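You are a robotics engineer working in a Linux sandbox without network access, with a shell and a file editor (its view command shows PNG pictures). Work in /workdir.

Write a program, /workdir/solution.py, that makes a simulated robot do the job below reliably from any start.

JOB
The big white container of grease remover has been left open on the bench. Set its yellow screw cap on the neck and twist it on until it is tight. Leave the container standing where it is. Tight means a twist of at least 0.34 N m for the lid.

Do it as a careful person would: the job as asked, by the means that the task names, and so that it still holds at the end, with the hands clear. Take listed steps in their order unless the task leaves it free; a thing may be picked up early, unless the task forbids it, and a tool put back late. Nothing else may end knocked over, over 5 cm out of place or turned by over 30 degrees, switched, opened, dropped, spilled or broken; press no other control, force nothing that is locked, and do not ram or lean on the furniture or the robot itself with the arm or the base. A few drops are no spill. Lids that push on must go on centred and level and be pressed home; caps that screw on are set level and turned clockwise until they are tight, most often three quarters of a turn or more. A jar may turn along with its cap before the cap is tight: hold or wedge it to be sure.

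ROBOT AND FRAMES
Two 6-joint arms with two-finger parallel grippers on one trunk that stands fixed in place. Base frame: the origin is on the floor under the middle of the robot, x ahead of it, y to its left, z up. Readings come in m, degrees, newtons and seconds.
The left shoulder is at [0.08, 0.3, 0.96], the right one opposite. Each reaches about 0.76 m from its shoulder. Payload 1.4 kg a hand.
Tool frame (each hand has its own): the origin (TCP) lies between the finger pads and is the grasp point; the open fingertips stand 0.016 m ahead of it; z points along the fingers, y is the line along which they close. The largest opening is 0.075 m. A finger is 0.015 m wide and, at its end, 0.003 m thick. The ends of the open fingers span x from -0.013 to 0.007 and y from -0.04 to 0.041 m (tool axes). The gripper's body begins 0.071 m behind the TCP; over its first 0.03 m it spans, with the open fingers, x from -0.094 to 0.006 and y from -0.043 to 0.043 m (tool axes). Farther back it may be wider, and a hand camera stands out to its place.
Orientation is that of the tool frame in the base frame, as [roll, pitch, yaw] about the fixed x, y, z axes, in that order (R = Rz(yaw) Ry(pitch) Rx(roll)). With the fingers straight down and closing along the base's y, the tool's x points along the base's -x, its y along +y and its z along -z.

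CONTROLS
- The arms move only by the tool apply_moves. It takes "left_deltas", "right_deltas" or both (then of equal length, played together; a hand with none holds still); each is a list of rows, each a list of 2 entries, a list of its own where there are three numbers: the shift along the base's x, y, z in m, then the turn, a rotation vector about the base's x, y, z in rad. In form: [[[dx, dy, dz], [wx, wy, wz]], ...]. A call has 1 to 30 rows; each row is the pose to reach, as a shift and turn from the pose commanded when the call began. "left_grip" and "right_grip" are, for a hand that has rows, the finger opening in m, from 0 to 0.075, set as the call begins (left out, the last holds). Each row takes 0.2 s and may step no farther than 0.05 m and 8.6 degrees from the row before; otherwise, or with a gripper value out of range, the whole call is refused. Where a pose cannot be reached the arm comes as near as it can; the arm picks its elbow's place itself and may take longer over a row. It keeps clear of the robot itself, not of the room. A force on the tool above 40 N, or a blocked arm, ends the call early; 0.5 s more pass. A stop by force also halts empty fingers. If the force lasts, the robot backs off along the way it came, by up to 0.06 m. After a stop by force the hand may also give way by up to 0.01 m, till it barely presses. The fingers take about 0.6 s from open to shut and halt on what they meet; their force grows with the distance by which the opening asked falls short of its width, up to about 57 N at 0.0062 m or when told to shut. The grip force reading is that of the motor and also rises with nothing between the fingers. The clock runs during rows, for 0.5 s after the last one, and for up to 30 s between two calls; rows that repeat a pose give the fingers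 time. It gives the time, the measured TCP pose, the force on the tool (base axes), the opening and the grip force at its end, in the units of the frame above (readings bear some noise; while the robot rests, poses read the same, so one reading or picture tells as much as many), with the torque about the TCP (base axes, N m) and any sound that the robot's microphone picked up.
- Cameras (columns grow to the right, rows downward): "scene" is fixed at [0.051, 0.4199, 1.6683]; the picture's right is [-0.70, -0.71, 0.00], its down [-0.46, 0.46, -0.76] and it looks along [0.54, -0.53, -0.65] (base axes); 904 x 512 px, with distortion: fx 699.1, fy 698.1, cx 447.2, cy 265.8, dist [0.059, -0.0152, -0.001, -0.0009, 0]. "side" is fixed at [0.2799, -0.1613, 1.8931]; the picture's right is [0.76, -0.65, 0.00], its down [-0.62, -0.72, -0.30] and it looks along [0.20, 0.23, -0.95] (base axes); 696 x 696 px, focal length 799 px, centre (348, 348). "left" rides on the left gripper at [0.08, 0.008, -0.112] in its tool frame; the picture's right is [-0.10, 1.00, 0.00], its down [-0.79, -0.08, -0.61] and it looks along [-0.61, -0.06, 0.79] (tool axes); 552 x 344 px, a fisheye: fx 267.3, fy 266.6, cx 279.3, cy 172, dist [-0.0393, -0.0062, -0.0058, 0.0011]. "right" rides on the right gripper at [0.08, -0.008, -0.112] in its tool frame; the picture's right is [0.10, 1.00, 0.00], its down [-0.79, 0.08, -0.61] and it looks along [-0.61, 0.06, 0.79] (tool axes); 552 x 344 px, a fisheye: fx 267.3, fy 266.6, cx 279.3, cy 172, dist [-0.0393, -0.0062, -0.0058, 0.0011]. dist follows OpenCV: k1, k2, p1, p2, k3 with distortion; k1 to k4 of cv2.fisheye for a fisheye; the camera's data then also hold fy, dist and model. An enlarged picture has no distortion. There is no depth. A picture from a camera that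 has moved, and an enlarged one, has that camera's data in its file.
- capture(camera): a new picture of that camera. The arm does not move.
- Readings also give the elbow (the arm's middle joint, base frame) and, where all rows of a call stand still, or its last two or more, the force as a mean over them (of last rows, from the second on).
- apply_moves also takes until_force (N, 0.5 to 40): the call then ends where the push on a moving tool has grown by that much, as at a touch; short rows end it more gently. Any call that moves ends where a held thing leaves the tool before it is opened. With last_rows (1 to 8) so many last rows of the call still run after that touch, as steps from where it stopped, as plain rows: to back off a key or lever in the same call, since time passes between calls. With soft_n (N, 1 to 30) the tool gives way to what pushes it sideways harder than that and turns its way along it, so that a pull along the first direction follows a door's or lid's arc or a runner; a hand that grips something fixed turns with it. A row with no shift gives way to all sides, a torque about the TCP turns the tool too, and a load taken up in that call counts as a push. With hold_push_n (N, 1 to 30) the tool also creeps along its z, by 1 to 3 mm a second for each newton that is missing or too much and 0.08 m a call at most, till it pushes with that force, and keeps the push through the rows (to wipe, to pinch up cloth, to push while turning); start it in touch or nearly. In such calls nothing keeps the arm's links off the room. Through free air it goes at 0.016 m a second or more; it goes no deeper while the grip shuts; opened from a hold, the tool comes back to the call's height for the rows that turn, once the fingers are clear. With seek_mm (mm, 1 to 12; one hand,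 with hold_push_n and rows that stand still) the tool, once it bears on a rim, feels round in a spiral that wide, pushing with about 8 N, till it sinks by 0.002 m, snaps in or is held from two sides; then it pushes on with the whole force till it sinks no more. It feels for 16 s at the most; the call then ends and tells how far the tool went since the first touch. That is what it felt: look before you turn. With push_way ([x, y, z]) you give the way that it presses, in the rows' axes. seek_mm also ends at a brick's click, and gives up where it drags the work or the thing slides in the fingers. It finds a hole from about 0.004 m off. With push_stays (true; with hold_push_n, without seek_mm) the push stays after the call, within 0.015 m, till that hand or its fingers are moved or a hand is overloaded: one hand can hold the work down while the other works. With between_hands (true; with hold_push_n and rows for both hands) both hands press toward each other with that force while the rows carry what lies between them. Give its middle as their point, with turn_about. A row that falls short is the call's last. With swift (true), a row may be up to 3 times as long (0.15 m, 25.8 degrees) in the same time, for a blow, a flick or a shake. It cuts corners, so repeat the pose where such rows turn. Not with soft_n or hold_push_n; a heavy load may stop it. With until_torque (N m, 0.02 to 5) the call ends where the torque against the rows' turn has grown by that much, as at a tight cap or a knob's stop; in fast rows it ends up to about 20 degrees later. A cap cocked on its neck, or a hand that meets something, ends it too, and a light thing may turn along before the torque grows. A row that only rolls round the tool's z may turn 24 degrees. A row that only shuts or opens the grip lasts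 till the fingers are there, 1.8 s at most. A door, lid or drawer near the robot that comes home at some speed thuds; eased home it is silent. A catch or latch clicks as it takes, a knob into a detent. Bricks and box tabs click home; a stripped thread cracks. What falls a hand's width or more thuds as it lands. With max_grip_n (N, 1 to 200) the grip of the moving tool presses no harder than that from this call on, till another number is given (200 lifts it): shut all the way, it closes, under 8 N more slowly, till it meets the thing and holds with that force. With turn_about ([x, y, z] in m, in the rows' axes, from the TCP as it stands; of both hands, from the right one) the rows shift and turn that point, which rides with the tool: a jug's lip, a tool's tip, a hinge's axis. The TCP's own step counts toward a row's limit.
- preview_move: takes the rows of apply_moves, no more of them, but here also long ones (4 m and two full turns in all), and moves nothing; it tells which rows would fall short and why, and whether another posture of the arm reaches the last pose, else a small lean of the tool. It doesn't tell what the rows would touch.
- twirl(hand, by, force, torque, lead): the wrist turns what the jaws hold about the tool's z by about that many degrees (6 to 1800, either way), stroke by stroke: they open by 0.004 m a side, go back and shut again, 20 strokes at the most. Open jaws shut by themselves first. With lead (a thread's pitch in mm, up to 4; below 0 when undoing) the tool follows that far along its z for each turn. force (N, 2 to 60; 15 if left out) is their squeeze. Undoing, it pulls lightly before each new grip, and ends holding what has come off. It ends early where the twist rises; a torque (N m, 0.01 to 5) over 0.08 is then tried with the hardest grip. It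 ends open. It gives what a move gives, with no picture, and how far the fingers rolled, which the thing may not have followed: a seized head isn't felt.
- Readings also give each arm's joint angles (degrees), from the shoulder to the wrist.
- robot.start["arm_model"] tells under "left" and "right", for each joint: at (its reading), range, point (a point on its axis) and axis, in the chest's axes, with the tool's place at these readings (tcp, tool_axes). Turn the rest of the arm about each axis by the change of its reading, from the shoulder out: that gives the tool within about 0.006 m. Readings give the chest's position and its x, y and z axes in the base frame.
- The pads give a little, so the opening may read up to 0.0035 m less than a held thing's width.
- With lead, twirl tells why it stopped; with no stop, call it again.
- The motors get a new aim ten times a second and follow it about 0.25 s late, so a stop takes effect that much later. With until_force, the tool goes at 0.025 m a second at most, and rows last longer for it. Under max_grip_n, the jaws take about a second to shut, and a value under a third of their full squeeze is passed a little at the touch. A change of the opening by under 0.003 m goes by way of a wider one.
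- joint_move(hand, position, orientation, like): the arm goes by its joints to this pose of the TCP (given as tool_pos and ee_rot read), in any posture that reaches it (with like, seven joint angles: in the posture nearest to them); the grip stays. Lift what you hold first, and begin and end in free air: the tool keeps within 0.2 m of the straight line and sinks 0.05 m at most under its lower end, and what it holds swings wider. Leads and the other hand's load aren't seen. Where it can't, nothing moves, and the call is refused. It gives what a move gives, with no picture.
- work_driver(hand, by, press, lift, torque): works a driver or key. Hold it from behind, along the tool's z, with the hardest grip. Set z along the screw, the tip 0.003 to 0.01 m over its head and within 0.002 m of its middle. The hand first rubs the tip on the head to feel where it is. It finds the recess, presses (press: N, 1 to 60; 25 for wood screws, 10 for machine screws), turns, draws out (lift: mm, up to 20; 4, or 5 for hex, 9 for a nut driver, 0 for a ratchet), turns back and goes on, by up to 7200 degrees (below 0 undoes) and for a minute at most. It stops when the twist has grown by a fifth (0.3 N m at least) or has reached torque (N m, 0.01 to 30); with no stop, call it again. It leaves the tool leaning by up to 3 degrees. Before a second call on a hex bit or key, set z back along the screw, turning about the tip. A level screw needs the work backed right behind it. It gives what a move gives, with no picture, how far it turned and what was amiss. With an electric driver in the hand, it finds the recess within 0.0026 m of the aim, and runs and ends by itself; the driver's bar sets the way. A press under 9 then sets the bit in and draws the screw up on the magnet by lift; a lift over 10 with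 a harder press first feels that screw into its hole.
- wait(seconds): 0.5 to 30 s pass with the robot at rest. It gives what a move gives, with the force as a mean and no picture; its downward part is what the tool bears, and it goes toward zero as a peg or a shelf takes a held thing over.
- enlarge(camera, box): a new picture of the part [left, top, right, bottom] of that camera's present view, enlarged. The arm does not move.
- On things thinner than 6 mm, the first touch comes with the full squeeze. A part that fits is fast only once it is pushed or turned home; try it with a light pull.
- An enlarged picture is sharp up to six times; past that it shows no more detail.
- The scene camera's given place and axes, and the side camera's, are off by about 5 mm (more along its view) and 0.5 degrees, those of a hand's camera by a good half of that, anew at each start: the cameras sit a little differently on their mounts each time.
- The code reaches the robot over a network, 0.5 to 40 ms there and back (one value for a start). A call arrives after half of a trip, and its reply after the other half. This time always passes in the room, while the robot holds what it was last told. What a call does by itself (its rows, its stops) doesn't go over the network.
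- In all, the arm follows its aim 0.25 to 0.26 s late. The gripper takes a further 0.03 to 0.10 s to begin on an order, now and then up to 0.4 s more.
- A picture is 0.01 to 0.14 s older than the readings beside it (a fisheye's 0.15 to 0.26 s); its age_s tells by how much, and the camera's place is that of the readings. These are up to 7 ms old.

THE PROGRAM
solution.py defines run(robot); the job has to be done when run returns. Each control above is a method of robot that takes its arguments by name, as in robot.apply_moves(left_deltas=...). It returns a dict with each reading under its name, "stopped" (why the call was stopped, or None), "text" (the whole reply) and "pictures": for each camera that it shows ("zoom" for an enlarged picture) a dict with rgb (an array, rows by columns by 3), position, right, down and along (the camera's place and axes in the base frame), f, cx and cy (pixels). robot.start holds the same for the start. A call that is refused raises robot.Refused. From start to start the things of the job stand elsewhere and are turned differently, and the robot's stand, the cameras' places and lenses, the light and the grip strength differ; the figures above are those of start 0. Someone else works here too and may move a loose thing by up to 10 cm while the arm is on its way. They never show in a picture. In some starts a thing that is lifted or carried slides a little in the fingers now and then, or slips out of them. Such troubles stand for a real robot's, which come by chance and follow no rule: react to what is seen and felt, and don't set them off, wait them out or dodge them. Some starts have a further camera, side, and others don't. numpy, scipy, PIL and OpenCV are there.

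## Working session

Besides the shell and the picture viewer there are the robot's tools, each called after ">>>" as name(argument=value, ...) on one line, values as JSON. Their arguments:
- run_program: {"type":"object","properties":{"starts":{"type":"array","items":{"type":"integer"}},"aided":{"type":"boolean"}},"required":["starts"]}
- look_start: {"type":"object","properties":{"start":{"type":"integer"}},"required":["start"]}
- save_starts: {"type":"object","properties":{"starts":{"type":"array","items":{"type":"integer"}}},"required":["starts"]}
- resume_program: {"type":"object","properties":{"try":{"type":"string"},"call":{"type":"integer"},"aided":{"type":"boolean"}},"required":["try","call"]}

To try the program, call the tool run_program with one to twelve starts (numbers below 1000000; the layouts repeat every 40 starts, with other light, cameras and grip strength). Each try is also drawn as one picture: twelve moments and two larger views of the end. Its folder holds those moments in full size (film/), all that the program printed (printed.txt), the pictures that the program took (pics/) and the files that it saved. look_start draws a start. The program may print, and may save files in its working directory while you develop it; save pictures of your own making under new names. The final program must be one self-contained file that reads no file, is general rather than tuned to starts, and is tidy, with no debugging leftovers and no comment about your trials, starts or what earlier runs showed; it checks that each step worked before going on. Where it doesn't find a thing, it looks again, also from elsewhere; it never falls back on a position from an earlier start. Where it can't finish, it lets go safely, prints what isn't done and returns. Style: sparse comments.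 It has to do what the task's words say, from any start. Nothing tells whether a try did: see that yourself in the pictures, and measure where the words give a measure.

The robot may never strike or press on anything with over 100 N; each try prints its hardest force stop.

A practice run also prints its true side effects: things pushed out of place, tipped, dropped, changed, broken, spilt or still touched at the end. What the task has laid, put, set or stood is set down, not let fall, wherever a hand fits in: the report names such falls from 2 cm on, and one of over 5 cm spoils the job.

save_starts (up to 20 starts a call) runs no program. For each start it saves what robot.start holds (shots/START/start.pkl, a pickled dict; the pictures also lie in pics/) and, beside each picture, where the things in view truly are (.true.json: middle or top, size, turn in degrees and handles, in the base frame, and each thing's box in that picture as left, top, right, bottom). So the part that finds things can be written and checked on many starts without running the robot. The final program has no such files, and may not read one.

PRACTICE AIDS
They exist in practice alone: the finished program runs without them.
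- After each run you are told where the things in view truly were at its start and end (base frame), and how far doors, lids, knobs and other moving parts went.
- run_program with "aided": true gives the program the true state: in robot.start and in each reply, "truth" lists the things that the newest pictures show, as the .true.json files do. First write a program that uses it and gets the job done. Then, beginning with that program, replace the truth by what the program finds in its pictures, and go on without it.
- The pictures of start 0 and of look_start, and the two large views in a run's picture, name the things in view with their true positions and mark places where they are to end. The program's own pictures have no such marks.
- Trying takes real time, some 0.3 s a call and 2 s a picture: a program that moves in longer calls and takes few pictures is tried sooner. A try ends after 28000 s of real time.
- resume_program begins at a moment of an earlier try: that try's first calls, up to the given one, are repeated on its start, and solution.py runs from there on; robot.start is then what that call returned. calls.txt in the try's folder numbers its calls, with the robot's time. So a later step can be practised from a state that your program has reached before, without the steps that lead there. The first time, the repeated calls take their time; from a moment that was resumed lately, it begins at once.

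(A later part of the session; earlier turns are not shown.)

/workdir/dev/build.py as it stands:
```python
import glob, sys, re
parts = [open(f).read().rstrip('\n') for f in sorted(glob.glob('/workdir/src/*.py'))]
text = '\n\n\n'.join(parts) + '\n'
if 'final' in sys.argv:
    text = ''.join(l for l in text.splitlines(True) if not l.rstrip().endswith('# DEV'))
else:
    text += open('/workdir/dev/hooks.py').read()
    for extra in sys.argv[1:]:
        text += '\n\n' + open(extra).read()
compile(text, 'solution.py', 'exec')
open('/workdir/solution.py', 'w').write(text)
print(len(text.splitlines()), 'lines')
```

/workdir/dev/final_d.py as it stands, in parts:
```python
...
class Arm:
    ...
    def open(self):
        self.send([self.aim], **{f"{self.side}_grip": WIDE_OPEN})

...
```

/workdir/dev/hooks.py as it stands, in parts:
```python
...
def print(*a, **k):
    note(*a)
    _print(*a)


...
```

```bash
cd /workdir; cat dev/summ.py; ls runs | awk -F_ '{print $1}' | uniq -c | tail -25; sed -n 896,1010p solution.py
```

```text
import pickle, json, glob, sys, numpy as np, cv2, os
rows=[]
for i in sorted(int(d) for d in os.listdir('shots')):
    s=pickle.load(open(f'shots/{i}/start.pkl','rb'))
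    T={}
    for f in glob.glob(f'shots/{i}/pics/*.true.json'):
        for t in json.load(open(f))['things']: T[t['name']]=t
    c=T.get('grease remover container'); l=T.get('lid')
    print(i, list(s['pictures']), 'cont',c['centre'],c['size'],c['yaw'],c['foot_top_z'],c['handles'],'lid',l and (l['centre'],l['size']), 'dr', T.get('tool drawer',{}).get('handles'), s['left_tool_pos'], s['chest position'])
    print('    ',s['pictures']['scene']['position'],s['pictures']['scene']['along'],s['pictures']['scene']['f'], [k for k in T])
      1 025
      1 026
      1 027
      2 028
     12 029
      1 030
     12 031
     12 032
     12 033
     12 034
     12 035
     12 037
      6 038
      6 039
      6 040
      6 041
     11 042
     12 043
      8 044
     12 045
     12 046
      2 047
     12 048
     12 049
     12 050
CAP_AHEAD = 0.004  # of the TCP, when gripped
BACK_FROM_EDGE = 0.051
NEAR, FAR = 0.04, 0.13
STEEP_PITCHES = (55, 47, 43, 40, 37, 35, 33)


def grip_pose(centre, yaw, pitch, back=0.0, up=0.0):
    """The tool's pose for a cap at this centre, drawn back and raised from it."""
    lift = np.where(np.asarray(pitch) > 20, 0.005, 0.0)[..., None]
    return centre - (back + CAP_AHEAD) * heading(yaw) + (up + lift) * UP, tool_axes(yaw, pitch)


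def viewing_pose(centre, yaw, pitch, distance):
    """A pose from which the hand's own camera sees the cap on the bench ahead of the fingers."""
    axes = tool_axes(yaw, np.maximum(pitch, 26))
    return centre - axes @ [0.028, 0, distance], axes


def sighting_pose(centre, yaw, pitch):
    """Above and behind a grip on the seated cap, so that the hand's camera sees over the container's handle."""
    return grip_pose(centre, yaw, pitch, 0.01, 0.024 - 0.0015 * pitch)


def carrying_height(pitch):
    """How far the cap is lifted off the bench; in a side grip the camera has to clear it too."""
    return 0.11 if pitch < 25 else 0.03


def standoff_pose(mouth, yaw, pitch):
    """Where the held cap waits, short of the neck and above it."""
    return grip_pose(mouth, yaw, pitch, 0.08, CAP_ON_THREAD + 0.03)


def grip_merit(room, arm, centre, yaw, pitch):
    """How much room the hand has to grip a cap on the bench in each of these ways; -inf for too little."""
    poses = [grip_pose(centre, yaw, pitch), grip_pose(centre, yaw, pitch, back=-0.006),
             viewing_pose(centre, yaw, pitch, NEAR), viewing_pose(centre, yaw, pitch, FAR)]
    q, reached = arm.solve(*map(np.stack, zip(*poses)))
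    balls = arm.balls(q)
    jug = (room.jug_gap(balls) - np.c_[[0, 0, 0, 0.02]]).min(0)
    bench = room.bench_gap(balls[[0, 2, 3]])[..., BEHIND_FINGERS].min((0, -1))
    level = np.broadcast_to(pitch, jug.shape) < 20
    bench = np.where(level, room.bench_gap(balls[0])[..., len(FINGER_BALLS):len(FINGER_BALLS) + 3].min(-1) - 0.012, bench)
    play = np.degrees(np.minimum(q[0] - arm.limits[:, 0], arm.limits[:, 1] - q[0])) / [1, 1, 3, 1, 1, 1]
    merit = (2 * np.minimum(jug, 0.035) + 2 * np.minimum(bench, 0.014) + 0.002 * np.minimum(play.min(-1), 6)
             - 0.0002 * np.abs(yaw - arm.facing(centre)))
    return np.where(reached.all(0) & (jug > 0.004) & (bench > np.where(level, 0.0, -0.012)), merit, -np.inf)


def best_grips(room, arm, centres, pitches):
    """For each centre the merit, yaw and pitch of the best grip."""
    index, swivel, pitch = grid(np.arange(len(centres)), np.arange(-48, 49, 8), pitches)
    yaw = arm.facing(centres[index]) + swivel
    merit = grip_merit(room, arm, centres[index], yaw, pitch).reshape(len(centres), -1)
    best = merit.argmax(1) + merit.shape[1] * np.arange(len(centres))
    return merit.max(1), yaw[best], pitch[best]


def edge_spots(room):
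    """Free places for the cap along the bench's edge."""
    ys = np.arange(-0.33, 0.26, 0.03)
    spots = np.column_stack([np.full(len(ys), room.edge + BACK_FROM_EDGE), ys, np.full(len(ys), CAP_ON_BENCH)])
    return spots[room.jug_gap(spots[:, None] + 0.01 * UP, CAP_RADIUS) > 0.025]


def staging_plan(room, arms, capper, pitch):
    """Which arm sets the cap down where, for the capping hand: arm, pitch, yaw, spot, yaw at the spot."""
    spots = edge_spots(room)
    worth = sum(best_grips(room, capper, spots + [overshoot, 0, 0], [pitch])[0] for overshoot in (0, 0.008))
    behind_jug = room.jug_gap(np.linspace(room.cap, spots, 12, axis=1), CAP_RADIUS) < 0.005
    worth -= 0.05 * norm(spots - room.cap) + 0.2 * behind_jug
    plans = []
    for arm in arms:
        for tilt in STEEP_PITCHES:
            merit, yaws, _ = best_grips(room, arm, np.vstack([room.cap, spots]), [tilt])
            total = 2 * merit[0] + merit[1:] + worth
            k = total.argmax()
            plans.append((total[k], arm, tilt, yaws[0], spots[k], yaws[k + 1]))
    total, *plan = max(plans, key=lambda plan: plan[0])
    if total == -np.inf:
        raise Setback("the hands have no room to grip the cap")
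    return plan


def turning_plan(room, arm, spare):
    """Worth, pitch, first and last yaw of the best clockwise stroke on the seated cap."""
    facing = arm.facing(room.mouth)
    yaws, pitches = facing + np.arange(-30, 30.1, 2.5), np.array([1, 3, 5, 8])
    q, reached = arm.solve(*grip_pose(room.mouth + spare * heading(facing), yaws, pitches[:, None], up=CAP_SEATED))
    gaps = room.jug_gap(arm.balls(q)[..., BEHIND_FINGERS, :], BALL_RADII[BEHIND_FINGERS])
    plans = [(0.0, pitches[0], facing, facing)]
    for pitch, usable, gap in zip(pitches, reached & (gaps > 0.003), gaps):
        for start, end in np.flatnonzero(np.diff(np.r_[False, usable, False])).reshape(-1, 2):
            worth = yaws[end - 1] - yaws[start] + 700 * min(gap[start:end].min(), 0.012)
            plans.append((worth, pitch, yaws[end - 1], yaws[start]))
    return max(plans)


def capping_plan(room, arm):
    """How well this arm can seat and turn the cap, and the pitch that suits it best."""
    facing = arm.facing(room.mouth)
    pitch, spare = grid([2, 5, 8, 11, 14], np.arange(0, 0.041, 0.004))
    hover = room.mouth + spare[:, None] * heading(facing) + (CAP_ON_THREAD + 0.012) * UP
    reached = arm.solve(*grip_pose(hover, facing, pitch + np.array([[-4], [4]])))[1].all(0)
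    worth = np.where(reached, 500 * spare - np.abs(pitch - 8), -20 - pitch)
    return turning_plan(room, arm, 0.006)[0] + worth.max(), pitch[worth.argmax()]


def in_reach(room, arms):
    """Whether a hand can work at the neck, and one can pick up a cap that lies far back."""
    if max(capping_plan(room, arm)[0] for arm in arms) < 22:
        return False
    return (room.cap is None or room.cap[0] < 0.69
            or any(best_grips(room, arm, room.cap[None], STEEP_PITCHES)[0] > -np.inf for arm in arms))
```

```bash
cd /workdir; python dev/build.py final && cmp solution.py dev/final_d.py && echo src_matches_final; python dev/build.py; cat dev/ramp.py; cat dev/show.sh
```

```text
1624 lines
src_matches_final
1791 lines
import sys,re,glob,numpy as np,cv2
P=[];rows=[]
for f in sorted(sum((glob.glob(f'/workdir/runs/{a}_start*/log.txt') for a in sys.argv[1:]),[])):
    rel=None;tot=0;on=False;pts=[];j0=None;tmax=0
    for l in open(f):
        m=re.search(r'rel\[(-?\d+) (-?\d+) (-?\d+)\] y(-?\d+)\.0 t(\d+) jug\[(\S+) (\S+)\] y(-?\d+)\.0 t(\d+)',l)
        if m and l.startswith('t'):
            r=int(m[8])-int(m[4]); J=np.array([float(m[6]),float(m[7]),int(m[8])])
            if int(m[3])>10: on=False;tot=0;pts=[]
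            elif not on: on=True;j0=J
            elif rel is not None: tot+=(r-rel+180)%360-180; tmax=max(tmax,int(m[9]))
            rel=r
        if l.startswith('  > twist'): pts.append((tot,float(l.split()[2])))
    if not pts: continue
    a=np.array(pts); grow=np.r_[True,np.diff(a[:,0])>=2]
    k=(a[:,0]>246)&grow
    print(f.split('/')[3],'total',tot,'jug turn',(J[2]-j0[2]+180)%360-180,'shift',((J-j0)[:2]*1e3).round(),'tilt',tmax,'|',' '.join(f'{x:.0f}:{y:.2f}' for x,y in a[a[:,0]>236]))
    P.append(a[grow])
P=np.vstack(P)
for lo in range(224,276,4):
    k=(P[:,0]>=lo)&(P[:,0]<lo+4)
    if k.any(): print(lo,k.sum(),P[k,0].mean().round(1),P[k,1].mean().round(3),P[k,1].std().round(3))
#!/bin/bash
# compact digest of a run
f=/workdir/runs/$1/log.txt; [ -f $f ] || f=/workdir/runs/$1/printed.txt
python - "$f" <<'PY'
import sys,re
out=[];tw=[]
last=''
for l in open(sys.argv[1]):
    l=l.rstrip()
    if re.match(r't\d+ ',l):
        last=l
        if not re.search(r' t\d+\s*$',l) and 'jug' in l or ('jug' not in l and not re.search(r'w[\d.]+\s*$',l)): out.append(l[:220])
        continue
    if l.startswith('  > twist'):
        m=re.search(r'\] y(-?\d+)\.0 t\d+ jug.*y(-?\d+)\.0',last)
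        tw.append(l.split()[2]+(f'@{(int(m[1])-int(m[2]))%360}' if m else '')); continue
    if tw: out.append('  tw '+' '.join(tw)); tw=[]
    if l.startswith('  > own') and 'True' in l and '-o' not in sys.argv: continue
    if l.startswith('  > neck') or l.startswith('  > jug') : continue
    out.append(re.sub(r'(\d\.\d{4})\d+',r'\1',l)[:200])
print('\n'.join(out))
PY
```

>>> run_program(starts=[400886], aided=true)

```text
start 400886: the program ran to its end; ended at 288 s after 252 calls; force stops 0; side effects: none; picture: runs/051_start400886/film.png
truly, at the start (base frame, m): grease remover container middle [0.64, 0.129, 0.941], turned -160.0 degrees; lid middle [0.661, -0.09, 0.811], turned -90.0 degrees; tool drawer middle [0.653, -0.13, 0.687], slid to 0.0 (shut 0.0, open 0.36); inspection pad middle [0.812, -0.15, 0.804], turned -87.0 degrees
truly, at the end (base frame, m): grease remover container middle [0.642, 0.132, 0.941], turned -164.0 degrees; lid middle [0.642, 0.132, 1.076], turned 29.0 degrees; tool drawer middle [0.653, -0.13, 0.687], slid to 0.0 (shut 0.0, open 0.36); inspection pad middle [0.812, -0.15, 0.804], turned -87.0 degrees
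truly, parts that move: tool drawer slides from 0 (shut) to 360 (open) mm: 0 at the start, 0 to 0 on the way, 0 at the end; height gauge lever turns from 0 (shut) to 60 (open) degrees: -0 at the start, -0 to -0 on the way, -0 at the end; gauge platen slides from 0 (shut) to 55 (open) mm: -0 at the start, -0 to -0 on the way, -0 at the end; air valve turns from 0 (shut) to 90 (open) degrees: 0 at the start, 0 to 0 on the way, 0 at the end; gauge start button slides from 0 (shut) to 4 (open) mm: -0 at the start, -0 to -0 on the way, -0 at the end; mastering button slides from 0 (shut) to 4 (open) mm: -0 at the start, -0 to -0 on the way, -0 at the end; reset button slides from 0 (shut) to 4 (open) mm: -0 at the start, -0 to -0 on the way, -0 at the end; height gauge zero button slides from 0 (shut) to 4 (open) mm: -0 at the start, -0 to -0 on the way, -0 at the end
Done: the cap is on the container, tightened to about 0.47 N m.
```

```bash
cd /workdir; wc -l solution.py; ls runs | tail -3; ls runs/051_start400886 | head -30; bash dev/show.sh 051_start400886 | tail -40
```

```text
1791 solution.py
050_start956731
050_start977570
051_start400886
calls.txt
film
film.png
held_01.png
held_02.png
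held_03.png
held_04.png
held_05.png
held_06.png
held_07.png
log.txt
pics
printed.txt
seated.pkl
solution.py
standoff.pkl
  > survey 0.4760 [0.6342 0.1242 1.071 ] 204 False [ 0.6557 -0.0959  0.811 ] ['side', 'scene']
  > plan left 8 None
  > stage right 47 18.9147 [ 0.527 -0.03   0.811] 30.0385
  > calibrate right [ 0.6 -7.  -0.9] [ 0.2 -0.3  1.  -1.   1.2 -2. ] [0.7 0.2 0.  1.  0.1]
  > calibrate right [-2.9 -1.2 -1.4] [ 0.4 -0.5  1.3 -0.8  1.6 -2.8] [ 0.3  0.1  0.   0.3 -0. ]
  > survey 0.4760 [0.6342 0.1242 1.071 ] 198 False [ 0.5261 -0.0272  0.811 ] ['side', 'scene']
  > plan left 8 -27.0562
  > calibrate left [-9.6 -9.  16.3] [ 1.2 -2.1  2.  -2.5 -0.1 -0.5] [ 1.5 -0.7 -0.1  0.9 -0.4]
  > calibrate left [-7.9 -0.5 -4.6] [ 1.7 -2.2  3.6 -4.1 -0.1 -0.2] [ 0.6 -0.3  0.   0.6 -0.3]
  > checkpoint standoff call 73
  > held True [0.68 0.57] [-82.4  24.9  70. ] tilt [-0. -2.] 2.0 err 0.31 surprise [-7.5  3.3  9.9] 1.2 lid [0.558 0.156 1.137] y-69.0 t1 jug[0.64 0.129] y-160.0 t0
  > held True [0.62 0.46] [-1.3  2.5 30.3] tilt [ 0.1 -0.7] 0.7 err 0.41 surprise [ 0.6  3.  -6.8] 0.8 lid rel[-1 3 30] y-68.0 t2 jug[0.64 0.129] y-160.0 t0
  > held True [0.62 0.1  0.41] [ 1.3  1.9 31. ] tilt [ 0.1 -0.1] 0.1 err 0.32 surprise [0.7 2.4 0.1] 0.2 lid rel[1 2 30] y-68.0 t3 jug[0.64 0.129] y-160.0 t0
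  > held True [0.6  0.1  0.39] [ 1.1  0.5 31. ] tilt [-0.4 -0.1] 0.4 err 0.34 surprise [ 0.8  0.7 -0.4] 0.2 lid rel[1 0 30] y-68.0 t3 jug[0.64 0.129] y-160.0 t0
  > held True [0.6  0.11 0.56] [0.2 0.1 9.3] tilt [ 0.3 -0.3] 0.5 err 0.32 surprise [-0.  -0.6  0.3] 0.2 lid rel[0 0 9] y-68.0 t3 jug[0.64 0.129] y-160.0 t0
  > held True [0.58 0.1  0.48] [ 0.2 -0.1  8. ] tilt [-0.3 -2.7] 2.7 err 0.32 surprise [-0.5 -1.8  0.5] 0.9 lid rel[0 0 7] y-69.0 t0 jug[0.64 0.129] y-160.0 t0
  > checkpoint seated call 104
  > turning 8 12.9907 -47.0092
  > calibrate left [-5.1  6.6  2.7] [ 1.3 -3.3  4.1 -3.1  0.3  0.8] [ 0.7 -0.3 -0.   0.  -0.2]
  > idle [0.02 0.05 0.07 0.03 0.04 0.03 0.06]
  tw 0.05@86 0.06@80 0.1@74 0.03@69 0.06@63 0.12@57 0.09@50 0.04@44 0.06@38 0.04@32 0.07@32
  > stroke 60.6097 0.0871 0.0 False
  tw 0.02@26 0.08@21 0.03@15 0.11@9 0.1@2 0.07@356 0.04@350 0.08@344 0.04@339 0.05@333 0.05@332
  > stroke 121.1554 0.0904 0.0 False
  tw 0.04@325 0.05@319 0.08@313 0.11@307 0.09@301 0.08@295 0.06@289 0.06@282 0.01@276 0.11@270 0.03@269
  > stroke 181.7792 0.0904 0.0 False
  tw 0.05@264 0.04@258 0.07@251 0.07@245 0.06@239 0.11@233 -0.0@227 0.05@221 0.02@215 0.1@209 0.03@209
  > stroke 242.6226 0.0771 0.0 False
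  tw 0.24@204 0.28@200 0.37@197 0.38@195 0.5@193 0.52@193
  > stroke 263.3887 0.4671 21.0 True
  > held True [0.36 1.04 0.73] [3.  2.4 4.2] tilt [-2.  -0.4] 2.0 err 0.16 surprise [ 3.   2.4 -2.8] 2.0 lid rel[0 0 5] y29.0 t0 jug[0.642 0.132] y-164.0 t0
  > survey 0.4760 [0.6361 0.1265 1.071 ] 198 True None ['side', 'scene']
Done: the cap is on the container, tightened to about 0.47 N m.
```

```bash
cd /workdir; cp dev/final_d.py solution.py; python dev/ramp.py 043 044 045 046 047 048 051 2>&1 | cut -c1-250
```

```text
043_start144 total 262 jug turn -8.0 shift [-2. -2.] tilt 0 | 241:-0.01 242:0.06 247:0.18 251:0.25 254:0.30 256:0.34 258:0.44 261:0.62 260:0.50 262:0.45 262:0.49
043_start150 total 260 jug turn -3.0 shift [-1.  0.] tilt 0 | 242:-0.01 243:0.02 249:0.22 251:0.27 255:0.37 257:0.44 259:0.48 261:0.47
043_start159 total 262 jug turn -5.0 shift [2. 1.] tilt 0 | 237:-0.03 237:0.02 244:0.09 249:0.28 252:0.28 254:0.43 257:0.28 259:0.37 260:0.56 262:0.58
043_start173 total 261 jug turn -8.0 shift [0. 3.] tilt 0 | 238:0.06 244:0.05 249:0.21 252:0.27 254:0.24 255:0.17 257:0.46 259:0.36 260:0.50 261:0.48
043_start177 total 262 jug turn -9.0 shift [-1. -1.] tilt 0 | 242:-0.04 242:-0.02 248:0.13 254:0.35 256:0.36 259:0.43 260:0.45 262:0.44 262:0.50 262:0.51
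043_start187 total 262 jug turn -8.0 shift [-2. -2.] tilt 0 | 237:-0.01 238:0.05 243:0.13 249:0.25 252:0.35 255:0.48 257:0.37 259:0.51 261:0.50 261:0.44 262:0.42
043_start211 total 263 jug turn -7.0 shift [1. 2.] tilt 0 | 242:0.05 248:0.13 254:0.29 257:0.36 259:0.48 261:0.54 263:0.54 263:0.36 263:0.47
043_start235 total 262 jug turn -9.0 shift [2. 4.] tilt 0 | 242:0.06 247:0.14 247:0.10 252:0.32 255:0.29 258:0.51 259:0.46 261:0.40 261:0.52 262:0.47
043_start245 total 259 jug turn -11.0 shift [-5. -2.] tilt 1 | 240:0.07 245:0.15 248:0.14 248:0.22 250:0.25 253:0.32 256:0.42 258:0.48 258:0.39 259:0.48
043_start87 total 260 jug turn -7.0 shift [-1. -6.] tilt 0 | 237:0.02 243:-0.01 245:0.05 250:0.23 254:0.37 256:0.34 258:0.41 259:0.43 260:0.52
044_start150 total 261 jug turn -6.0 shift [-2. -2.] tilt 0 | 238:-0.06 239:-0.00 244:0.16 250:0.26 253:0.36 255:0.36 258:0.53 259:0.50 260:0.42 262:0.58
044_start180 total 260 jug turn -9.0 shift [4. 4.] tilt 0 | 240:0.09 241:-0.01 246:0.16 249:0.28 252:0.30 253:0.25 254:0.32 258:0.42 258:0.47 260:0.56
044_start183 total 261 jug turn -3.0 shift [1. 1.] tilt 0 | 237:0.02 243:0.06 244:0.10 250:0.28 253:0.28 256:0.30 258:0.48 260:0.44 262:0.51
044_start189 total 262 jug turn -7.0 shift [-2. -1.] tilt 0 | 237:0.02 243:0.05 245:0.02 249:0.24 252:0.29 255:0.34 258:0.51 260:0.53 260:0.44 262:0.40 262:0.55
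044_start205 total 262 jug turn -8.0 shift [-1.  1.] tilt 0 | 238:-0.05 244:0.06 249:0.17 252:0.24 254:0.38 256:0.51 259:0.47 261:0.54 261:0.55 262:0.58
044_start218 total 261 jug turn -9.0 shift [-2. -1.] tilt 0 | 242:0.08 248:0.19 249:0.24 252:0.28 255:0.40 258:0.40 260:0.35 261:0.52 261:0.38 262:0.51
044_start228 total 261 jug turn -10.0 shift [3. 2.] tilt 0 | 237:0.07 243:0.04 249:0.15 251:0.15 254:0.25 255:0.43 258:0.45 259:0.42 261:0.49 262:0.60 261:0.55
044_start238 total 261 jug turn -15.0 shift [-4. -2.] tilt 0 | 239:0.03 246:0.11 246:0.15 249:0.09 255:0.41 256:0.37 258:0.42 260:0.50 260:0.42 260:0.48 261:0.45 261:0.54
047_start478816 total 260 jug turn -5.0 shift [-2. -1.] tilt 0 | 237:-0.01 243:0.14 244:0.05 249:0.28 252:0.33 255:0.39 257:0.38 258:0.51 260:0.47
047_start518340 total 261 jug turn -10.0 shift [5. 3.] tilt 0 | 237:0.01 242:0.03 243:0.09 248:0.16 250:0.21 253:0.33 255:0.37 257:0.23 258:0.52 260:0.54 261:0.21 261:0.44
051_start400886 total 259 jug turn -4.0 shift [2. 3.] tilt 0 | 237:0.02 243:0.10 243:0.03 248:0.24 252:0.28 255:0.37 257:0.38 259:0.50 259:0.52
224 16 225.2 0.029 0.032
228 16 230.2 0.022 0.034
232 8 233.1 0.059 0.03
236 17 237.1 0.007 0.038
240 16 242.1 0.052 0.05
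244 11 245.2 0.106 0.053
248 24 249.2 0.211 0.056
252 32 253.6 0.332 0.056
256 33 257.6 0.419 0.073
260 21 261.0 0.498 0.066
```

```bash
cd /workdir; cat src/78_turn.py | sed -n 60,125p; ls runs/050_start400886/pics | grep png | tail -30
```

```text
                arm.open()
        raise Setback("the fingers get no good grip on the cap")

    def stroke(self, after_stop):
        """Grip, press, turn and let go; tells whether the cap would turn no further."""
        arm, before = self.arm, self.ends[1].copy()
        self.grip()
        container_slides = after_stop and norm((self.ends[1] - before)[:2]) > 0.004
        place, axes = arm.pose()
        hold = (self.ends[1] - place) @ axes
        shift, hold = -hold[1] * axes[:, 1], hold * [1, 0, 1]
        yaw = start = arm.yaw()
        twists, stuck = [0.0, 0.0], False
        try:
            arm.follow([arm.posture()], (self.press, 0.0))
            while yaw > self.last and not stuck:
                step = min(3 if self.twist > 0.12 else 6, yaw - self.last + 0.5)
                yaw -= step
                axes = tool_axes(yaw, self.pitch) @ rot([0, 0, np.arcsin(arm.pose()[1][2, 1])])
                arm.glide((self.centre(yaw) + shift - axes @ hold, axes), turn=7.5, effort=(self.press, self.twist))
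                twists.append(arm.reading("moment")[2] - self.idle)
                self.twist = np.clip(0.3 * self.twist + 0.7 * twists[-1], 0, 0.7)
                self.best = max(self.best, np.mean(twists[-3:]), np.mean(twists[-2:]) - 0.04, twists[-1] * container_slides)
                runs_free = max(twists[-2:]) < 0.14 and len(twists) > 3
                self.strained = 0.0 if runs_free else self.strained + step * (self.strained > 0 or twists[-1] > 0.2)
                stuck = self.best > AIMED_TWIST or self.strained > 31
                log("twist", round(twists[-1], 2), round(self.twist, 2), round(self.strained))  # DEV
        except Setback:  # an arm that trails its aim too far is stopped as blocked
            self.press *= 0.75
        self.turned += start - arm.yaw()
        arm.relax()
        arm.open()
        log("stroke", self.turned, self.best, self.strained, stuck)  # DEV
        return stuck

    def tighten(self):
        """Tells whether the cap took a tight cap's twist. A sudden stop is tried again in a fresh grip;
        after a long rise, more turning would only take the container along."""
        self.gauge_friction()
        stops = 0
        for _ in range(30):
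            stops = stops + 1 if self.stroke(stops > 0) else 0
            if stops == 2 or (stops and self.strained > 14):
                return self.best > TIGHT + 0.04
            if self.turned > 720 or self.press < 0.4 * PRESS:
                break
            self.best = 0.0
        return False
153_zoom.png
154_zoom.png
160_left.png
161_zoom.png
164_left.png
165_zoom.png
177_left.png
178_zoom.png
181_left.png
182_zoom.png
205_left.png
206_zoom.png
210_left.png
211_zoom.png
233_left.png
234_zoom.png
237_left.png
238_zoom.png
260_left.png
261_zoom.png
265_left.png
266_zoom.png
287_left.png
288_zoom.png
292_left.png
293_zoom.png
309_left.png
310_zoom.png
313_left.png
314_zoom.png
```

```bash
cd /workdir; cat > dev/peek.py <<'E'
def run(robot):
    o = robot.start
    for side in ("left", "right"):
        print(side, o[side + "_tool_pos"], o[side + "_ee_rot"], o[side + "_contact_force"], o[side + "_moment"], o[side + "_grip_width"])
    for t in o.get("truth", []):
        if t["name"].split()[0] in ("lid", "grease"):
            print(t["name"], t["centre"], t["yaw"], t["tilt"])
E
cp dev/peek.py solution.py
```

```text
(no output)
```

>>> resume_program(try="050_start400886", call=137, aided=true)

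```text
start 400886: the program ran to its end; ended at 135 s after 0 calls; force stops 0; side effects: none; picture: runs/052_start400886/film.png
truly, at the start (base frame, m): grease remover container middle [0.64, 0.129, 0.941], turned -160.0 degrees; lid middle [0.661, -0.09, 0.811], turned -90.0 degrees; tool drawer middle [0.653, -0.13, 0.687], slid to 0.0 (shut 0.0, open 0.36); inspection pad middle [0.812, -0.15, 0.804], turned -87.0 degrees
truly, at the end (base frame, m): grease remover container middle [0.64, 0.129, 0.941], turned -160.0 degrees; lid middle [0.64, 0.129, 1.078], turned -68.0 degrees; height gauge lever middle [0.898, 0.007, 0.938], turned to -0.0 degrees (shut 0.0, open 60.0); gauge platen middle [0.9, 0.05, 0.838], slid to -0.0 (shut 0.0, open 0.055); height gauge middle [0.92, 0.05, 0.905], turned -90.0 degrees; height gauge zero button middle [0.985, 0.095, 0.839], slid to -0.0 (shut 0.0, open 0.004); inspection pad middle [0.812, -0.15, 0.804], turned -87.0 degrees; rubber stamp middle [0.92, -0.095, 0.839], turned -90.0 degrees
truly, parts that move: tool drawer slides from 0 (shut) to 360 (open) mm: 0 at the start, 0 to 0 on the way, 0 at the end; height gauge lever turns from 0 (shut) to 60 (open) degrees: -0 at the start, -0 to -0 on the way, -0 at the end; gauge platen slides from 0 (shut) to 55 (open) mm: -0 at the start, -0 to -0 on the way, -0 at the end; air valve turns from 0 (shut) to 90 (open) degrees: 0 at the start, 0 to 0 on the way, 0 at the end; gauge start button slides from 0 (shut) to 4 (open) mm: -0 at the start, -0 to -0 on the way, -0 at the end; mastering button slides from 0 (shut) to 4 (open) mm: -0 at the start, -0 to -0 on the way, -0 at the end; reset button slides from 0 (shut) to 4 (open) mm: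 -0 at the start, -0 to -0 on the way, -0 at the end; height gauge zero button slides from 0 (shut) to 4 (open) mm: -0 at the start, -0 to -0 on the way, -0 at the end
left [0.6459, 0.1333, 1.065] [-179.2, 79.3, 165.3] [2.6, -0.4, 0.1] [0.07, -0.01, -0.03] 0.075
right [0.5485, -0.0692, 1.3161] [-86.6, 2.4, -15.0] [1.7, 0.8, 1.7] [-0.03, 0.06, -0.01] 0.0
grease remover container [0.64, 0.129, 0.941] -160.0 0
lid [0.64, 0.129, 1.078] -68.0 0
```

>>> resume_program(try="050_start400886", call=270, aided=true)

```text
start 400886: the program ran to its end; ended at 293 s after 0 calls; force stops 0; side effects: degreaser/cap is still touched; picture: runs/053_start400886/film.png
truly, at the start (base frame, m): grease remover container middle [0.64, 0.129, 0.941], turned -160.0 degrees; lid middle [0.661, -0.09, 0.811], turned -90.0 degrees; tool drawer middle [0.653, -0.13, 0.687], slid to 0.0 (shut 0.0, open 0.36); inspection pad middle [0.812, -0.15, 0.804], turned -87.0 degrees
truly, at the end (base frame, m): grease remover container middle [0.641, 0.132, 0.941], turned -164.0 degrees; lid middle [0.641, 0.132, 1.076], turned 28.0 degrees; height gauge lever middle [0.898, 0.007, 0.938], turned to -0.0 degrees (shut 0.0, open 60.0); gauge platen middle [0.9, 0.05, 0.838], slid to -0.0 (shut 0.0, open 0.055); height gauge middle [0.92, 0.05, 0.905], turned -90.0 degrees; height gauge zero button middle [0.985, 0.095, 0.839], slid to -0.0 (shut 0.0, open 0.004); inspection pad middle [0.812, -0.15, 0.804], turned -87.0 degrees; rubber stamp middle [0.92, -0.095, 0.839], turned -90.0 degrees
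truly, parts that move: tool drawer slides from 0 (shut) to 360 (open) mm: 0 at the start, 0 to 0 on the way, 0 at the end; height gauge lever turns from 0 (shut) to 60 (open) degrees: -0 at the start, -0 to -0 on the way, -0 at the end; gauge platen slides from 0 (shut) to 55 (open) mm: -0 at the start, -0 to -0 on the way, -0 at the end; height gauge zero button slides from 0 (shut) to 4 (open) mm: -0 at the start, -0 to -0 on the way, -0 at the end
left [0.6458, 0.1339, 1.0644] [171.7, 79.0, 162.0] [-1.7, -0.2, 2.7] [-0.15, 0.06, 0.63] 0.0468
right [0.5467, -0.0685, 1.3183] [-86.4, 2.0, -14.9] [1.0, -1.0, 0.4] [0.01, 0.05, 0.03] 0.0
grease remover container [0.641, 0.132, 0.941] -164.0 0
lid [0.641, 0.132, 1.076] 28.0 0
```

>>> resume_program(try="050_start400886", call=289, aided=true)

```text
start 400886: the program ran to its end; ended at 316 s after 0 calls; force stops 0; side effects: degreaser/cap is still touched; picture: runs/054_start400886/film.png
truly, at the start (base frame, m): grease remover container middle [0.64, 0.129, 0.941], turned -160.0 degrees; lid middle [0.661, -0.09, 0.811], turned -90.0 degrees; tool drawer middle [0.653, -0.13, 0.687], slid to 0.0 (shut 0.0, open 0.36); inspection pad middle [0.812, -0.15, 0.804], turned -87.0 degrees
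truly, at the end (base frame, m): grease remover container middle [0.641, 0.135, 0.941], turned -175.0 degrees; lid middle [0.641, 0.135, 1.076], turned 15.0 degrees; height gauge lever middle [0.898, 0.007, 0.938], turned to -0.0 degrees (shut 0.0, open 60.0); gauge platen middle [0.9, 0.05, 0.838], slid to -0.0 (shut 0.0, open 0.055); height gauge middle [0.92, 0.05, 0.905], turned -90.0 degrees; height gauge zero button middle [0.985, 0.095, 0.839], slid to -0.0 (shut 0.0, open 0.004); inspection pad middle [0.812, -0.15, 0.804], turned -87.0 degrees; rubber stamp middle [0.92, -0.095, 0.839], turned -90.0 degrees
truly, parts that move: tool drawer slides from 0 (shut) to 360 (open) mm: 0 at the start, 0 to 0 on the way, 0 at the end; height gauge lever turns from 0 (shut) to 60 (open) degrees: -0 at the start, -0 to -0 on the way, -0 at the end; gauge platen slides from 0 (shut) to 55 (open) mm: -0 at the start, -0 to -0 on the way, -0 at the end; height gauge zero button slides from 0 (shut) to 4 (open) mm: -0 at the start, -0 to -0 on the way, -0 at the end
left [0.6461, 0.1384, 1.0641] [166.2, 78.9, 166.3] [3.8, -2.6, 4.5] [0.03, -0.07, 0.58] 0.0469
right [0.5466, -0.0685, 1.3185] [-86.4, 2.0, -14.8] [0.9, -1.0, 0.3] [0.01, 0.05, 0.03] 0.0
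grease remover container [0.641, 0.135, 0.941] -175.0 0
lid [0.641, 0.135, 1.076] 15.0 0
```

```bash
cd /workdir; cp dev/final_d.py solution.py
```

```text
(no output)
```

```bash
cd /workdir; cmp solution.py dev/final_d.py && echo same; ls runs | tail -4
```

```text
same
051_start400886
052_start400886
053_start400886
054_start400886
```

```bash
cd /workdir; cat > dev/stops.py <<'E'
import sys,re,glob,numpy as np
for f in sorted(sum((glob.glob(f'/workdir/runs/{a}_start*/log.txt') for a in sys.argv[1:]),[])):
    rel=None;tot=None;on=False;j0=None;J=None;strokes=[];cur=[]
    for l in open(f):
        m=re.search(r'rel\[(-?\d+) (-?\d+) (-?\d+)\] y(-?\d+)\.0 t(\d+) jug\[(\S+) (\S+)\] y(-?\d+)\.0 t(\d+)',l)
        if m and l.startswith('t'):
            r=int(m[8])-int(m[4]); J=int(m[8])
            if int(m[3])>10: on=False;tot=0
            elif not on: on=True;j0=J;tot=0
            elif rel is not None: tot+=(r-rel+180)%360-180
            rel=r
        if l.startswith('  > twist'):
            p=l.split()
            cur.append(f"{float(p[2]):.2f}"+(f"@{tot}/{(j0-J+180)%360-180}" if on else ""))
        if l.startswith('  > stroke'):
            p=l.split(); strokes.append((cur,p[2:])); cur=[]
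    k=[i for i,s in enumerate(strokes) if s[1][-1]=='True']
    if k and k[0]<len(strokes)-1:
        print(f.split('/')[3])
        for c,p in strokes[k[0]:]:
            print('    ',' '.join(c),'|',[x[:5] for x in p])
E
python dev/stops.py 029 031 032 033 034 035 037 038 039 040 041 042 043 044 045 046 047 048 | cut -c1-260
```

```text
031_start0
     0.06@247/0 0.25@254/0 0.42@257/0 0.51@259/1 0.52@260/3 | ['263.2', '0.513', '16.0', 'True']
     0.41@261/4 0.55@262/6 | ['268.5', '0.478', '22.0', 'True']
031_start12
     0.10@246/0 0.20@252/0 0.33@255/1 0.43@258/1 0.51@259/2 | ['260.8', '0.472', '16.0', 'True']
     0.55@261/3 0.42@260/7 | ['267.3', '0.487', '22.0', 'True']
031_start17
     0.24@250/0 0.31@253/0 0.38@255/1 0.29@257/2 0.49@259/2 0.48@260/4 | ['261.6', '0.486', '22.0', 'True']
     0.44@262/5 0.54@261/9 | ['267.8', '0.491', '25', 'True']
031_start20
     0.12@244/1 0.21@247/5 0.23@249/6 0.29@252/6 0.29@254/7 0.46@256/7 0.59@259/7 | ['264.8', '0.529', '22.0', 'True']
     0.18@259/10 0.20@259/11 0.54@261/12 0.55@261/16 | ['276.0', '0.549', '28', 'True']
031_start21
     0.20@249/0 0.29@252/0 0.36@255/0 0.44@258/0 0.41@260/1 0.55@262/2 | ['262.1', '0.484', '22.0', 'True']
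     0.30@261/5 0.58@262/7 0.51@262/9 | ['271.0', '0.549', '28', 'True']
031_start23
     0.19@250/0 0.27@253/0 0.30@256/0 0.45@258/1 0.49@260/2 0.53@261/4 | ['263.8', '0.51', '15.0', 'True']
     0.42@261/7 0.54@261/9 | ['269.8', '0.48', '21.0', 'True']
031_start24
     0.14@244/0 0.24@250/0 0.31@252/0 0.35@256/0 0.51@257/1 0.46@258/3 | ['265.0', '0.480', '19.0', 'True']
     0.60@260/3 0.61@262/5 | ['271.1', '0.600', '25.0', 'True']
031_start28
     0.13@244/3 0.32@251/3 0.35@252/5 0.39@256/5 0.42@257/6 0.47@259/7 0.42@261/9 0.53@261/11 | ['273.9', '0.473', '25.0', 'True']
     0.32@261/13 0.52@261/16 0.48@262/20 | ['283.5', '0.498', '28', 'True']
031_start31
     0.20@244/0 0.20@247/0 0.21@250/0 0.29@253/0 0.47@256/0 0.38@258/1 0.54@260/2 0.49@261/3 | ['265.6', '0.519', '28.0', 'True']
     0.57@261/5 0.51@263/7 | ['271.6', '0.544', '25', 'True']
031_start35
     0.16@248/2 0.33@252/4 0.32@254/6 0.41@255/7 0.54@259/7 | ['266.3', '0.470', '16.0', 'True']
     0.56@258/11 0.48@260/12 | ['273.4', '0.515', '22.0', 'True']
031_start4
     -0.01@243/2 0.14@247/4 0.39@250/7 0.19@253/8 0.47@255/8 0.42@258/9 0.47@259/10 0.34@261/12 0.43@261/14 0.49@261/17 0.50@261/20 | ['283.0', '0.499', '28.0', 'True']
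     0.17@261/22 0.48@261/24 0.65@261/27 | ['290.9', '0.569', '25', 'True']
031_start7
     0.20@247/1 0.31@249/1 0.33@253/1 0.46@256/1 0.55@258/2 | ['260.5', '0.503', '12.0', 'True']
     0.59@260/2 0.44@262/4 | ['266.9', '0.513', '18.0', 'True']
032_start41
     0.28@250/0 0.22@253/0 0.42@256/0 0.45@258/1 0.52@260/1 | ['262.0', '0.464', '18.0', 'True']
     0.44@261/2 0.60@262/4 | ['267.7', '0.481', '24.0', 'True']
032_start44
     0.14@246/1 0.08@249/3 0.19@251/7 0.38@253/8 0.43@255/9 0.44@257/10 0.44@258/12 0.54@259/14 | ['272.6', '0.471', '15.0', 'True']
     0.07@260/16 0.48@260/17 0.37@261/20 0.49@261/22 | ['283.5', '0.445', '24.0', 'True']
032_start45
     0.44@254/1 0.40@257/1 0.55@259/2 | ['263.5', '0.460', '17.95', 'True']
     0.47@260/3 0.41@262/4 0.46@262/7 | ['272.6', '0.443', '26.95', 'True']
032_start51
     0.18@250/0 0.23@253/0 0.35@256/0 0.46@258/0 0.51@260/1 | ['261.2', '0.442', '12.0', 'True']
     0.41@261/3 0.34@261/6 0.42@261/8 0.59@262/10 | ['272.7', '0.462', '24.0', 'True']
032_start63
     0.24@250/0 0.28@252/0 0.29@255/0 0.45@258/0 0.51@259/2 | ['257.5', '0.442', '15.0', 'True']
     0.44@261/3 0.47@261/5 0.50@262/8 | ['266.6', '0.472', '24.0', 'True']
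032_start68
     0.11@240/0 0.05@246/0 0.33@251/0 0.37@255/0 0.41@256/1 0.46@259/1 0.53@260/3 | ['262.8', '0.463', '18.0', 'True']
     0.46@261/5 0.18@261/7 0.48@262/9 0.32@261/12 0.53@262/15 | ['277.2', '0.440', '30.0', 'True']
032_start75
     0.30@250/0 0.24@252/0 0.40@255/0 0.50@259/0 0.46@260/2 | ['260.1', '0.457', '15.0', 'True']
     0.61@263/2 0.67@263/5 | ['266.3', '0.604', '21.0', 'True']
032_start78
     0.13@249/1 0.28@252/1 0.34@255/1 0.47@258/1 0.54@260/2 | ['260.2', '0.469', '12.0', 'True']
     0.36@261/4 0.46@262/5 0.48@263/7 0.63@262/11 | ['272.4', '0.527', '24.0', 'True']
033_start1002
     0.25@249/0 0.27@252/0 0.23@255/0 0.09@256/2 0.56@259/2 0.44@261/3 | ['265.8', '0.455', '18.0', 'True']
     0.06@261/5 0.52@262/6 0.43@263/9 0.47@262/13 | ['277.5', '0.469', '27.0', 'True']
033_start2003
     0.18@247/0 0.28@250/0 0.35@253/0 0.43@256/0 0.49@259/0 0.53@261/1 | ['263.1', '0.486', '15.0', 'True']
     0.38@261/3 0.48@262/5 0.54@262/8 | ['271.8', '0.472', '24.0', 'True']
033_start3006
     0.16@248/0 0.22@251/0 0.32@254/0 0.43@256/0 0.46@260/0 0.47@261/2 | ['262.4', '0.449', '15.0', 'True']
     0.23@261/4 0.49@262/6 0.49@262/9 | ['271.0', '0.445', '24.0', 'True']
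033_start4008
     0.16@250/0 0.42@256/0 0.36@258/1 0.45@261/1 0.50@262/3 0.40@262/6 | ['268.2', '0.45', '18.0', 'True']
     0.44@262/9 0.57@263/11 | ['274.0', '0.465', '24.0', 'True']
033_start6010
     0.19@248/0 0.28@251/0 0.33@254/0 0.40@256/0 0.56@258/1 | ['262.2', '0.444', '12.0', 'True']
     0.30@260/2 0.56@261/4 0.55@262/6 | ['271.2', '0.519', '21.0', 'True']
033_start72
     0.12@248/0 0.32@255/0 0.46@256/1 0.47@259/2 0.41@261/3 | ['264.2', '0.450', '15.0', 'True']
     0.48@262/5 0.51@262/7 | ['270.2', '0.459', '21.0', 'True']
033_start8014
     0.18@247/0 0.23@250/0 0.29@253/0 0.41@256/0 0.50@258/0 0.40@260/1 | ['264.1', '0.440', '15.0', 'True']
     0.35@262/2 0.54@262/5 0.50@262/7 | ['272.6', '0.484', '24.0', 'True']
033_start9015
     0.10@244/0 0.24@250/0 0.32@253/0 0.37@256/0 0.50@258/1 0.58@260/1 | ['262.6', '0.502', '18.0', 'True']
     0.34@261/3 0.58@262/5 0.41@262/8 | ['272.0', '0.457', '27.0', 'True']
034_start120016
     0.14 0.29 0.42 0.47 0.43 0.51 | ['266.4', '0.468', '18.0', 'True']
     0.29 0.46 0.59 | ['275.0', '0.483', '27.0', 'True']
034_start123437
     0.19 0.36 0.45 0.50 | ['261.4', '0.440', '9.0', 'True']
     0.53 0.36 0.57 | ['270.0', '0.490', '18.0', 'True']
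034_start230019
     0.17 0.30 0.31 0.42 0.46 0.51 | ['264.2', '0.459', '15.0', 'True']
     0.29 0.43 0.41 0.51 | ['276.0', '0.445', '27.0', 'True']
034_start340025
     0.15 0.35 0.48 0.47 0.45 | ['262.9', '0.463', '15.0', 'True']
     0.32 0.31 0.45 0.49 0.53 | ['277.7', '0.487', '30.0', 'True']
034_start450026
     0.15 0.32 0.38 0.50 0.53 | ['261.7', '0.473', '15.0', 'True']
     0.47 0.61 | ['267.1', '0.498', '21.0', 'True']
034_start654359
     0.17 0.13 0.30 0.45 0.31 0.52 0.31 0.53 | ['269.1', '0.450', '18.0', 'True']
     0.42 0.41 0.58 | ['277.8', '0.467', '27.0', 'True']
034_start670030
     0.30 0.45 0.51 0.53 | ['261.4', '0.496', '15.0', 'True']
     0.45 0.58 | ['267.1', '0.475', '21.0', 'True']
034_start780033
     0.27 0.32 0.37 0.56 0.47 | ['261.9', '0.470', '18.0', 'True']
     0.61 0.58 | ['267.8', '0.550', '24.0', 'True']
034_start890034
     0.16 0.24 0.37 0.41 0.43 0.55 | ['265.2', '0.464', '15.0', 'True']
     0.33 0.54 0.54 | ['274.0', '0.501', '24.0', 'True']
035_start104
     0.15@247/0 0.27@253/0 0.36@255/0 0.40@258/0 0.51@260/1 0.55@262/2 | ['265.6', '0.491', '18.0', 'True']
     0.35@261/5 0.39@261/7 0.48@262/9 0.48@262/12 | ['277.1', '0.451', '30.0', 'True']
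035_start108
     0.03@234/0 0.07@240/0 0.13@246/0 0.14@250/1 0.30@253/1 0.22@255/1 0.38@258/1 0.46@261/1 0.39@262/3 0.49@262/6 | ['266.6', '0.445', '18.0', 'True']
     0.47@262/9 0.49@262/11 0.56@262/14 | ['275.9', '0.505', '27.0', 'True']
035_start116
     0.23@250/0 0.34@253/0 0.24@254/1 0.34@257/1 0.48@260/1 0.54@261/3 | ['260.5', '0.468', '18.0', 'True']
     0.36@261/6 0.37@262/7 0.17@262/10 0.50@262/12 0.37@262/15 | ['275.1', '0.393', '30.0', 'True']
035_start119
     0.17@247/0 0.25@249/0 0.39@251/1 0.44@254/1 0.52@257/1 | ['257.1', '0.451', '12.0', 'True']
     0.52@259/1 0.56@261/3 | ['263.6', '0.501', '18.0', 'True']
035_start84
     0.17@250/0 0.24@252/0 0.32@254/1 0.21@257/1 0.41@259/2 0.46@260/4 0.50@261/6 | ['265.2', '0.456', '18.0', 'True']
     0.31@260/9 0.22@261/11 0.37@261/13 0.43@262/16 | ['276.6', '0.43', '30.0', 'True']
035_start99
     0.28@249/0 0.35@252/0 0.49@255/0 0.45@258/0 0.49@260/1 | ['260.5', '0.475', '18.0', 'True']
     0.44@261/2 0.40@262/4 0.62@262/7 | ['268.8', '0.485', '27.0', 'True']
037_start12
     0.19@249/0 0.26@252/0 0.32@254/0 0.40@257/0 0.45@259/1 0.45@260/4 0.51@260/6 | ['264.0', '0.474', '18.0', 'True']
     0.50@261/8 0.40@261/10 0.47@261/13 | ['272.7', '0.460', '27.0', 'True']
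037_start14
     0.19@249/0 0.32@252/0 0.34@255/0 0.51@258/0 0.55@261/0 | ['258.4', '0.488', '12.0', 'True']
     0.54@263/1 0.38@262/4 0.52@263/6 | ['267.1', '0.478', '21.0', 'True']
037_start2
     0.31@251/0 0.38@253/0 0.39@256/0 0.55@258/1 0.50@259/3 | ['263.3', '0.482', '18.0', 'True']
     0.53@261/4 0.57@262/6 | ['269.4', '0.507', '24.0', 'True']
037_start9
     0.15@246/0 0.30@252/0 0.43@254/0 0.46@257/1 0.53@259/2 | ['263.9', '0.476', '15.0', 'True']
     0.57@261/3 0.61@262/5 | ['269.9', '0.552', '21.0', 'True']
042_start1
     0.27@251/1 0.38@254/1 0.43@257/1 0.56@260/1 | ['255.6', '0.459', '19.66', 'True']
     0.48@262/2 0.53@261/5 | ['261.8', '0.467', '25.66', 'True']
042_start12
     0.10@250/0 0.41@256/0 0.40@259/0 0.46@260/2 0.47@261/4 | ['264.3', '0.446', '15.0', 'True']
     0.50@262/6 0.50@262/9 | ['270.3', '0.462', '21.0', 'True']
042_start13
     0.17@249/0 0.11@252/0 0.45@257/0 0.38@260/1 0.53@261/2 | ['264.2', '0.456', '12.0', 'True']
     0.54@261/4 0.32@262/6 0.51@262/9 | ['272.8', '0.459', '21.0', 'True']
042_start4
     0.27@250/0 0.26@253/0 0.41@256/0 0.52@259/0 0.40@260/2 | ['262.1', '0.440', '18.0', 'True']
     0.46@260/4 0.63@262/5 | ['267.7', '0.502', '24.0', 'True']
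042_start85
     0.10@241/0 0.20@246/1 0.15@249/1 0.24@251/2 0.32@252/4 0.37@254/5 0.45@256/5 0.52@259/6 | ['261.4', '0.443', '15.0', 'True']
     0.47@260/8 | ['264.8', '0.467', '18.0', 'True']
043_start144
     0.18@247/0 0.25@251/0 0.30@254/0 0.34@256/0 0.44@258/1 0.62@261/1 | ['262.8', '0.488', '15.0', 'True']
     0.50@260/4 0.45@262/5 0.49@262/8 | ['271.6', '0.478', '24.0', 'True']
043_start177
     0.13@248/0 0.35@254/0 0.36@256/1 0.43@259/1 0.45@260/3 0.44@262/4 | ['266.9', '0.442', '18.0', 'True']
     0.50@262/6 0.51@262/9 | ['273.1', '0.467', '24.0', 'True']
043_start187
     0.13@243/0 0.25@249/0 0.35@252/0 0.48@255/0 0.37@257/1 0.51@259/2 | ['266.0', '0.456', '18.0', 'True']
     0.50@261/3 0.44@261/5 0.42@262/8 | ['275.4', '0.456', '27.0', 'True']
043_start211
     0.13@248/0 0.29@254/0 0.36@257/0 0.48@259/0 0.54@261/1 | ['264.1', '0.467', '15.0', 'True']
     0.54@263/2 0.36@263/5 0.47@263/7 | ['272.5', '0.453', '24.0', 'True']
043_start235
     0.32@252/2 0.29@255/2 0.51@258/2 0.46@259/4 | ['261.8', '0.442', '15.0', 'True']
     0.40@261/4 0.52@261/7 0.47@262/9 | ['270.7', '0.460', '24.0', 'True']
044_start150
     0.16@244/0 0.26@250/0 0.36@253/0 0.36@255/1 0.53@258/1 0.50@259/3 | ['264.8', '0.470', '18.0', 'True']
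     0.42@260/5 0.58@262/6 | ['270.5', '0.455', '24.0', 'True']
044_start189
     0.24@249/0 0.29@252/0 0.34@255/0 0.51@258/0 0.53@260/1 | ['260.7', '0.482', '18.0', 'True']
     0.44@260/3 0.40@262/4 0.55@262/7 | ['269.3', '0.466', '27.0', 'True']
044_start205
     0.47@259/2 0.54@261/3 | ['259.6', '0.465', '14.91', 'True']
     0.55@261/5 0.58@262/8 | ['265.8', '0.524', '20.91', 'True']
044_start228
     -0.01@225/0 0.02@231/0 0.07@237/0 0.04@243/0 0.15@249/0 0.15@251/1 0.25@254/1 0.43@255/2 0.45@258/2 0.42@259/4 0.49@261/5 | ['272.0', '0.456', '15.0', 'True']
     0.60@262/7 0.55@261/10 | ['278.4', '0.537', '21.0', 'True']
044_start238
     0.09@249/0 0.41@255/0 0.37@256/2 0.42@258/3 0.50@260/4 0.42@260/7 | ['268.2', '0.450', '18.0', 'True']
     0.48@260/10 0.45@261/12 0.54@261/15 | ['277.1', '0.494', '27.0', 'True']
047_start518340
     0.16@248/1 0.21@250/2 0.33@253/2 0.37@255/3 0.23@257/4 0.52@258/5 0.54@260/7 | ['266.3', '0.494', '18.0', 'True']
     0.21@261/8 0.44@261/10 | ['271.2', '0.444', '24.0', 'True']
```

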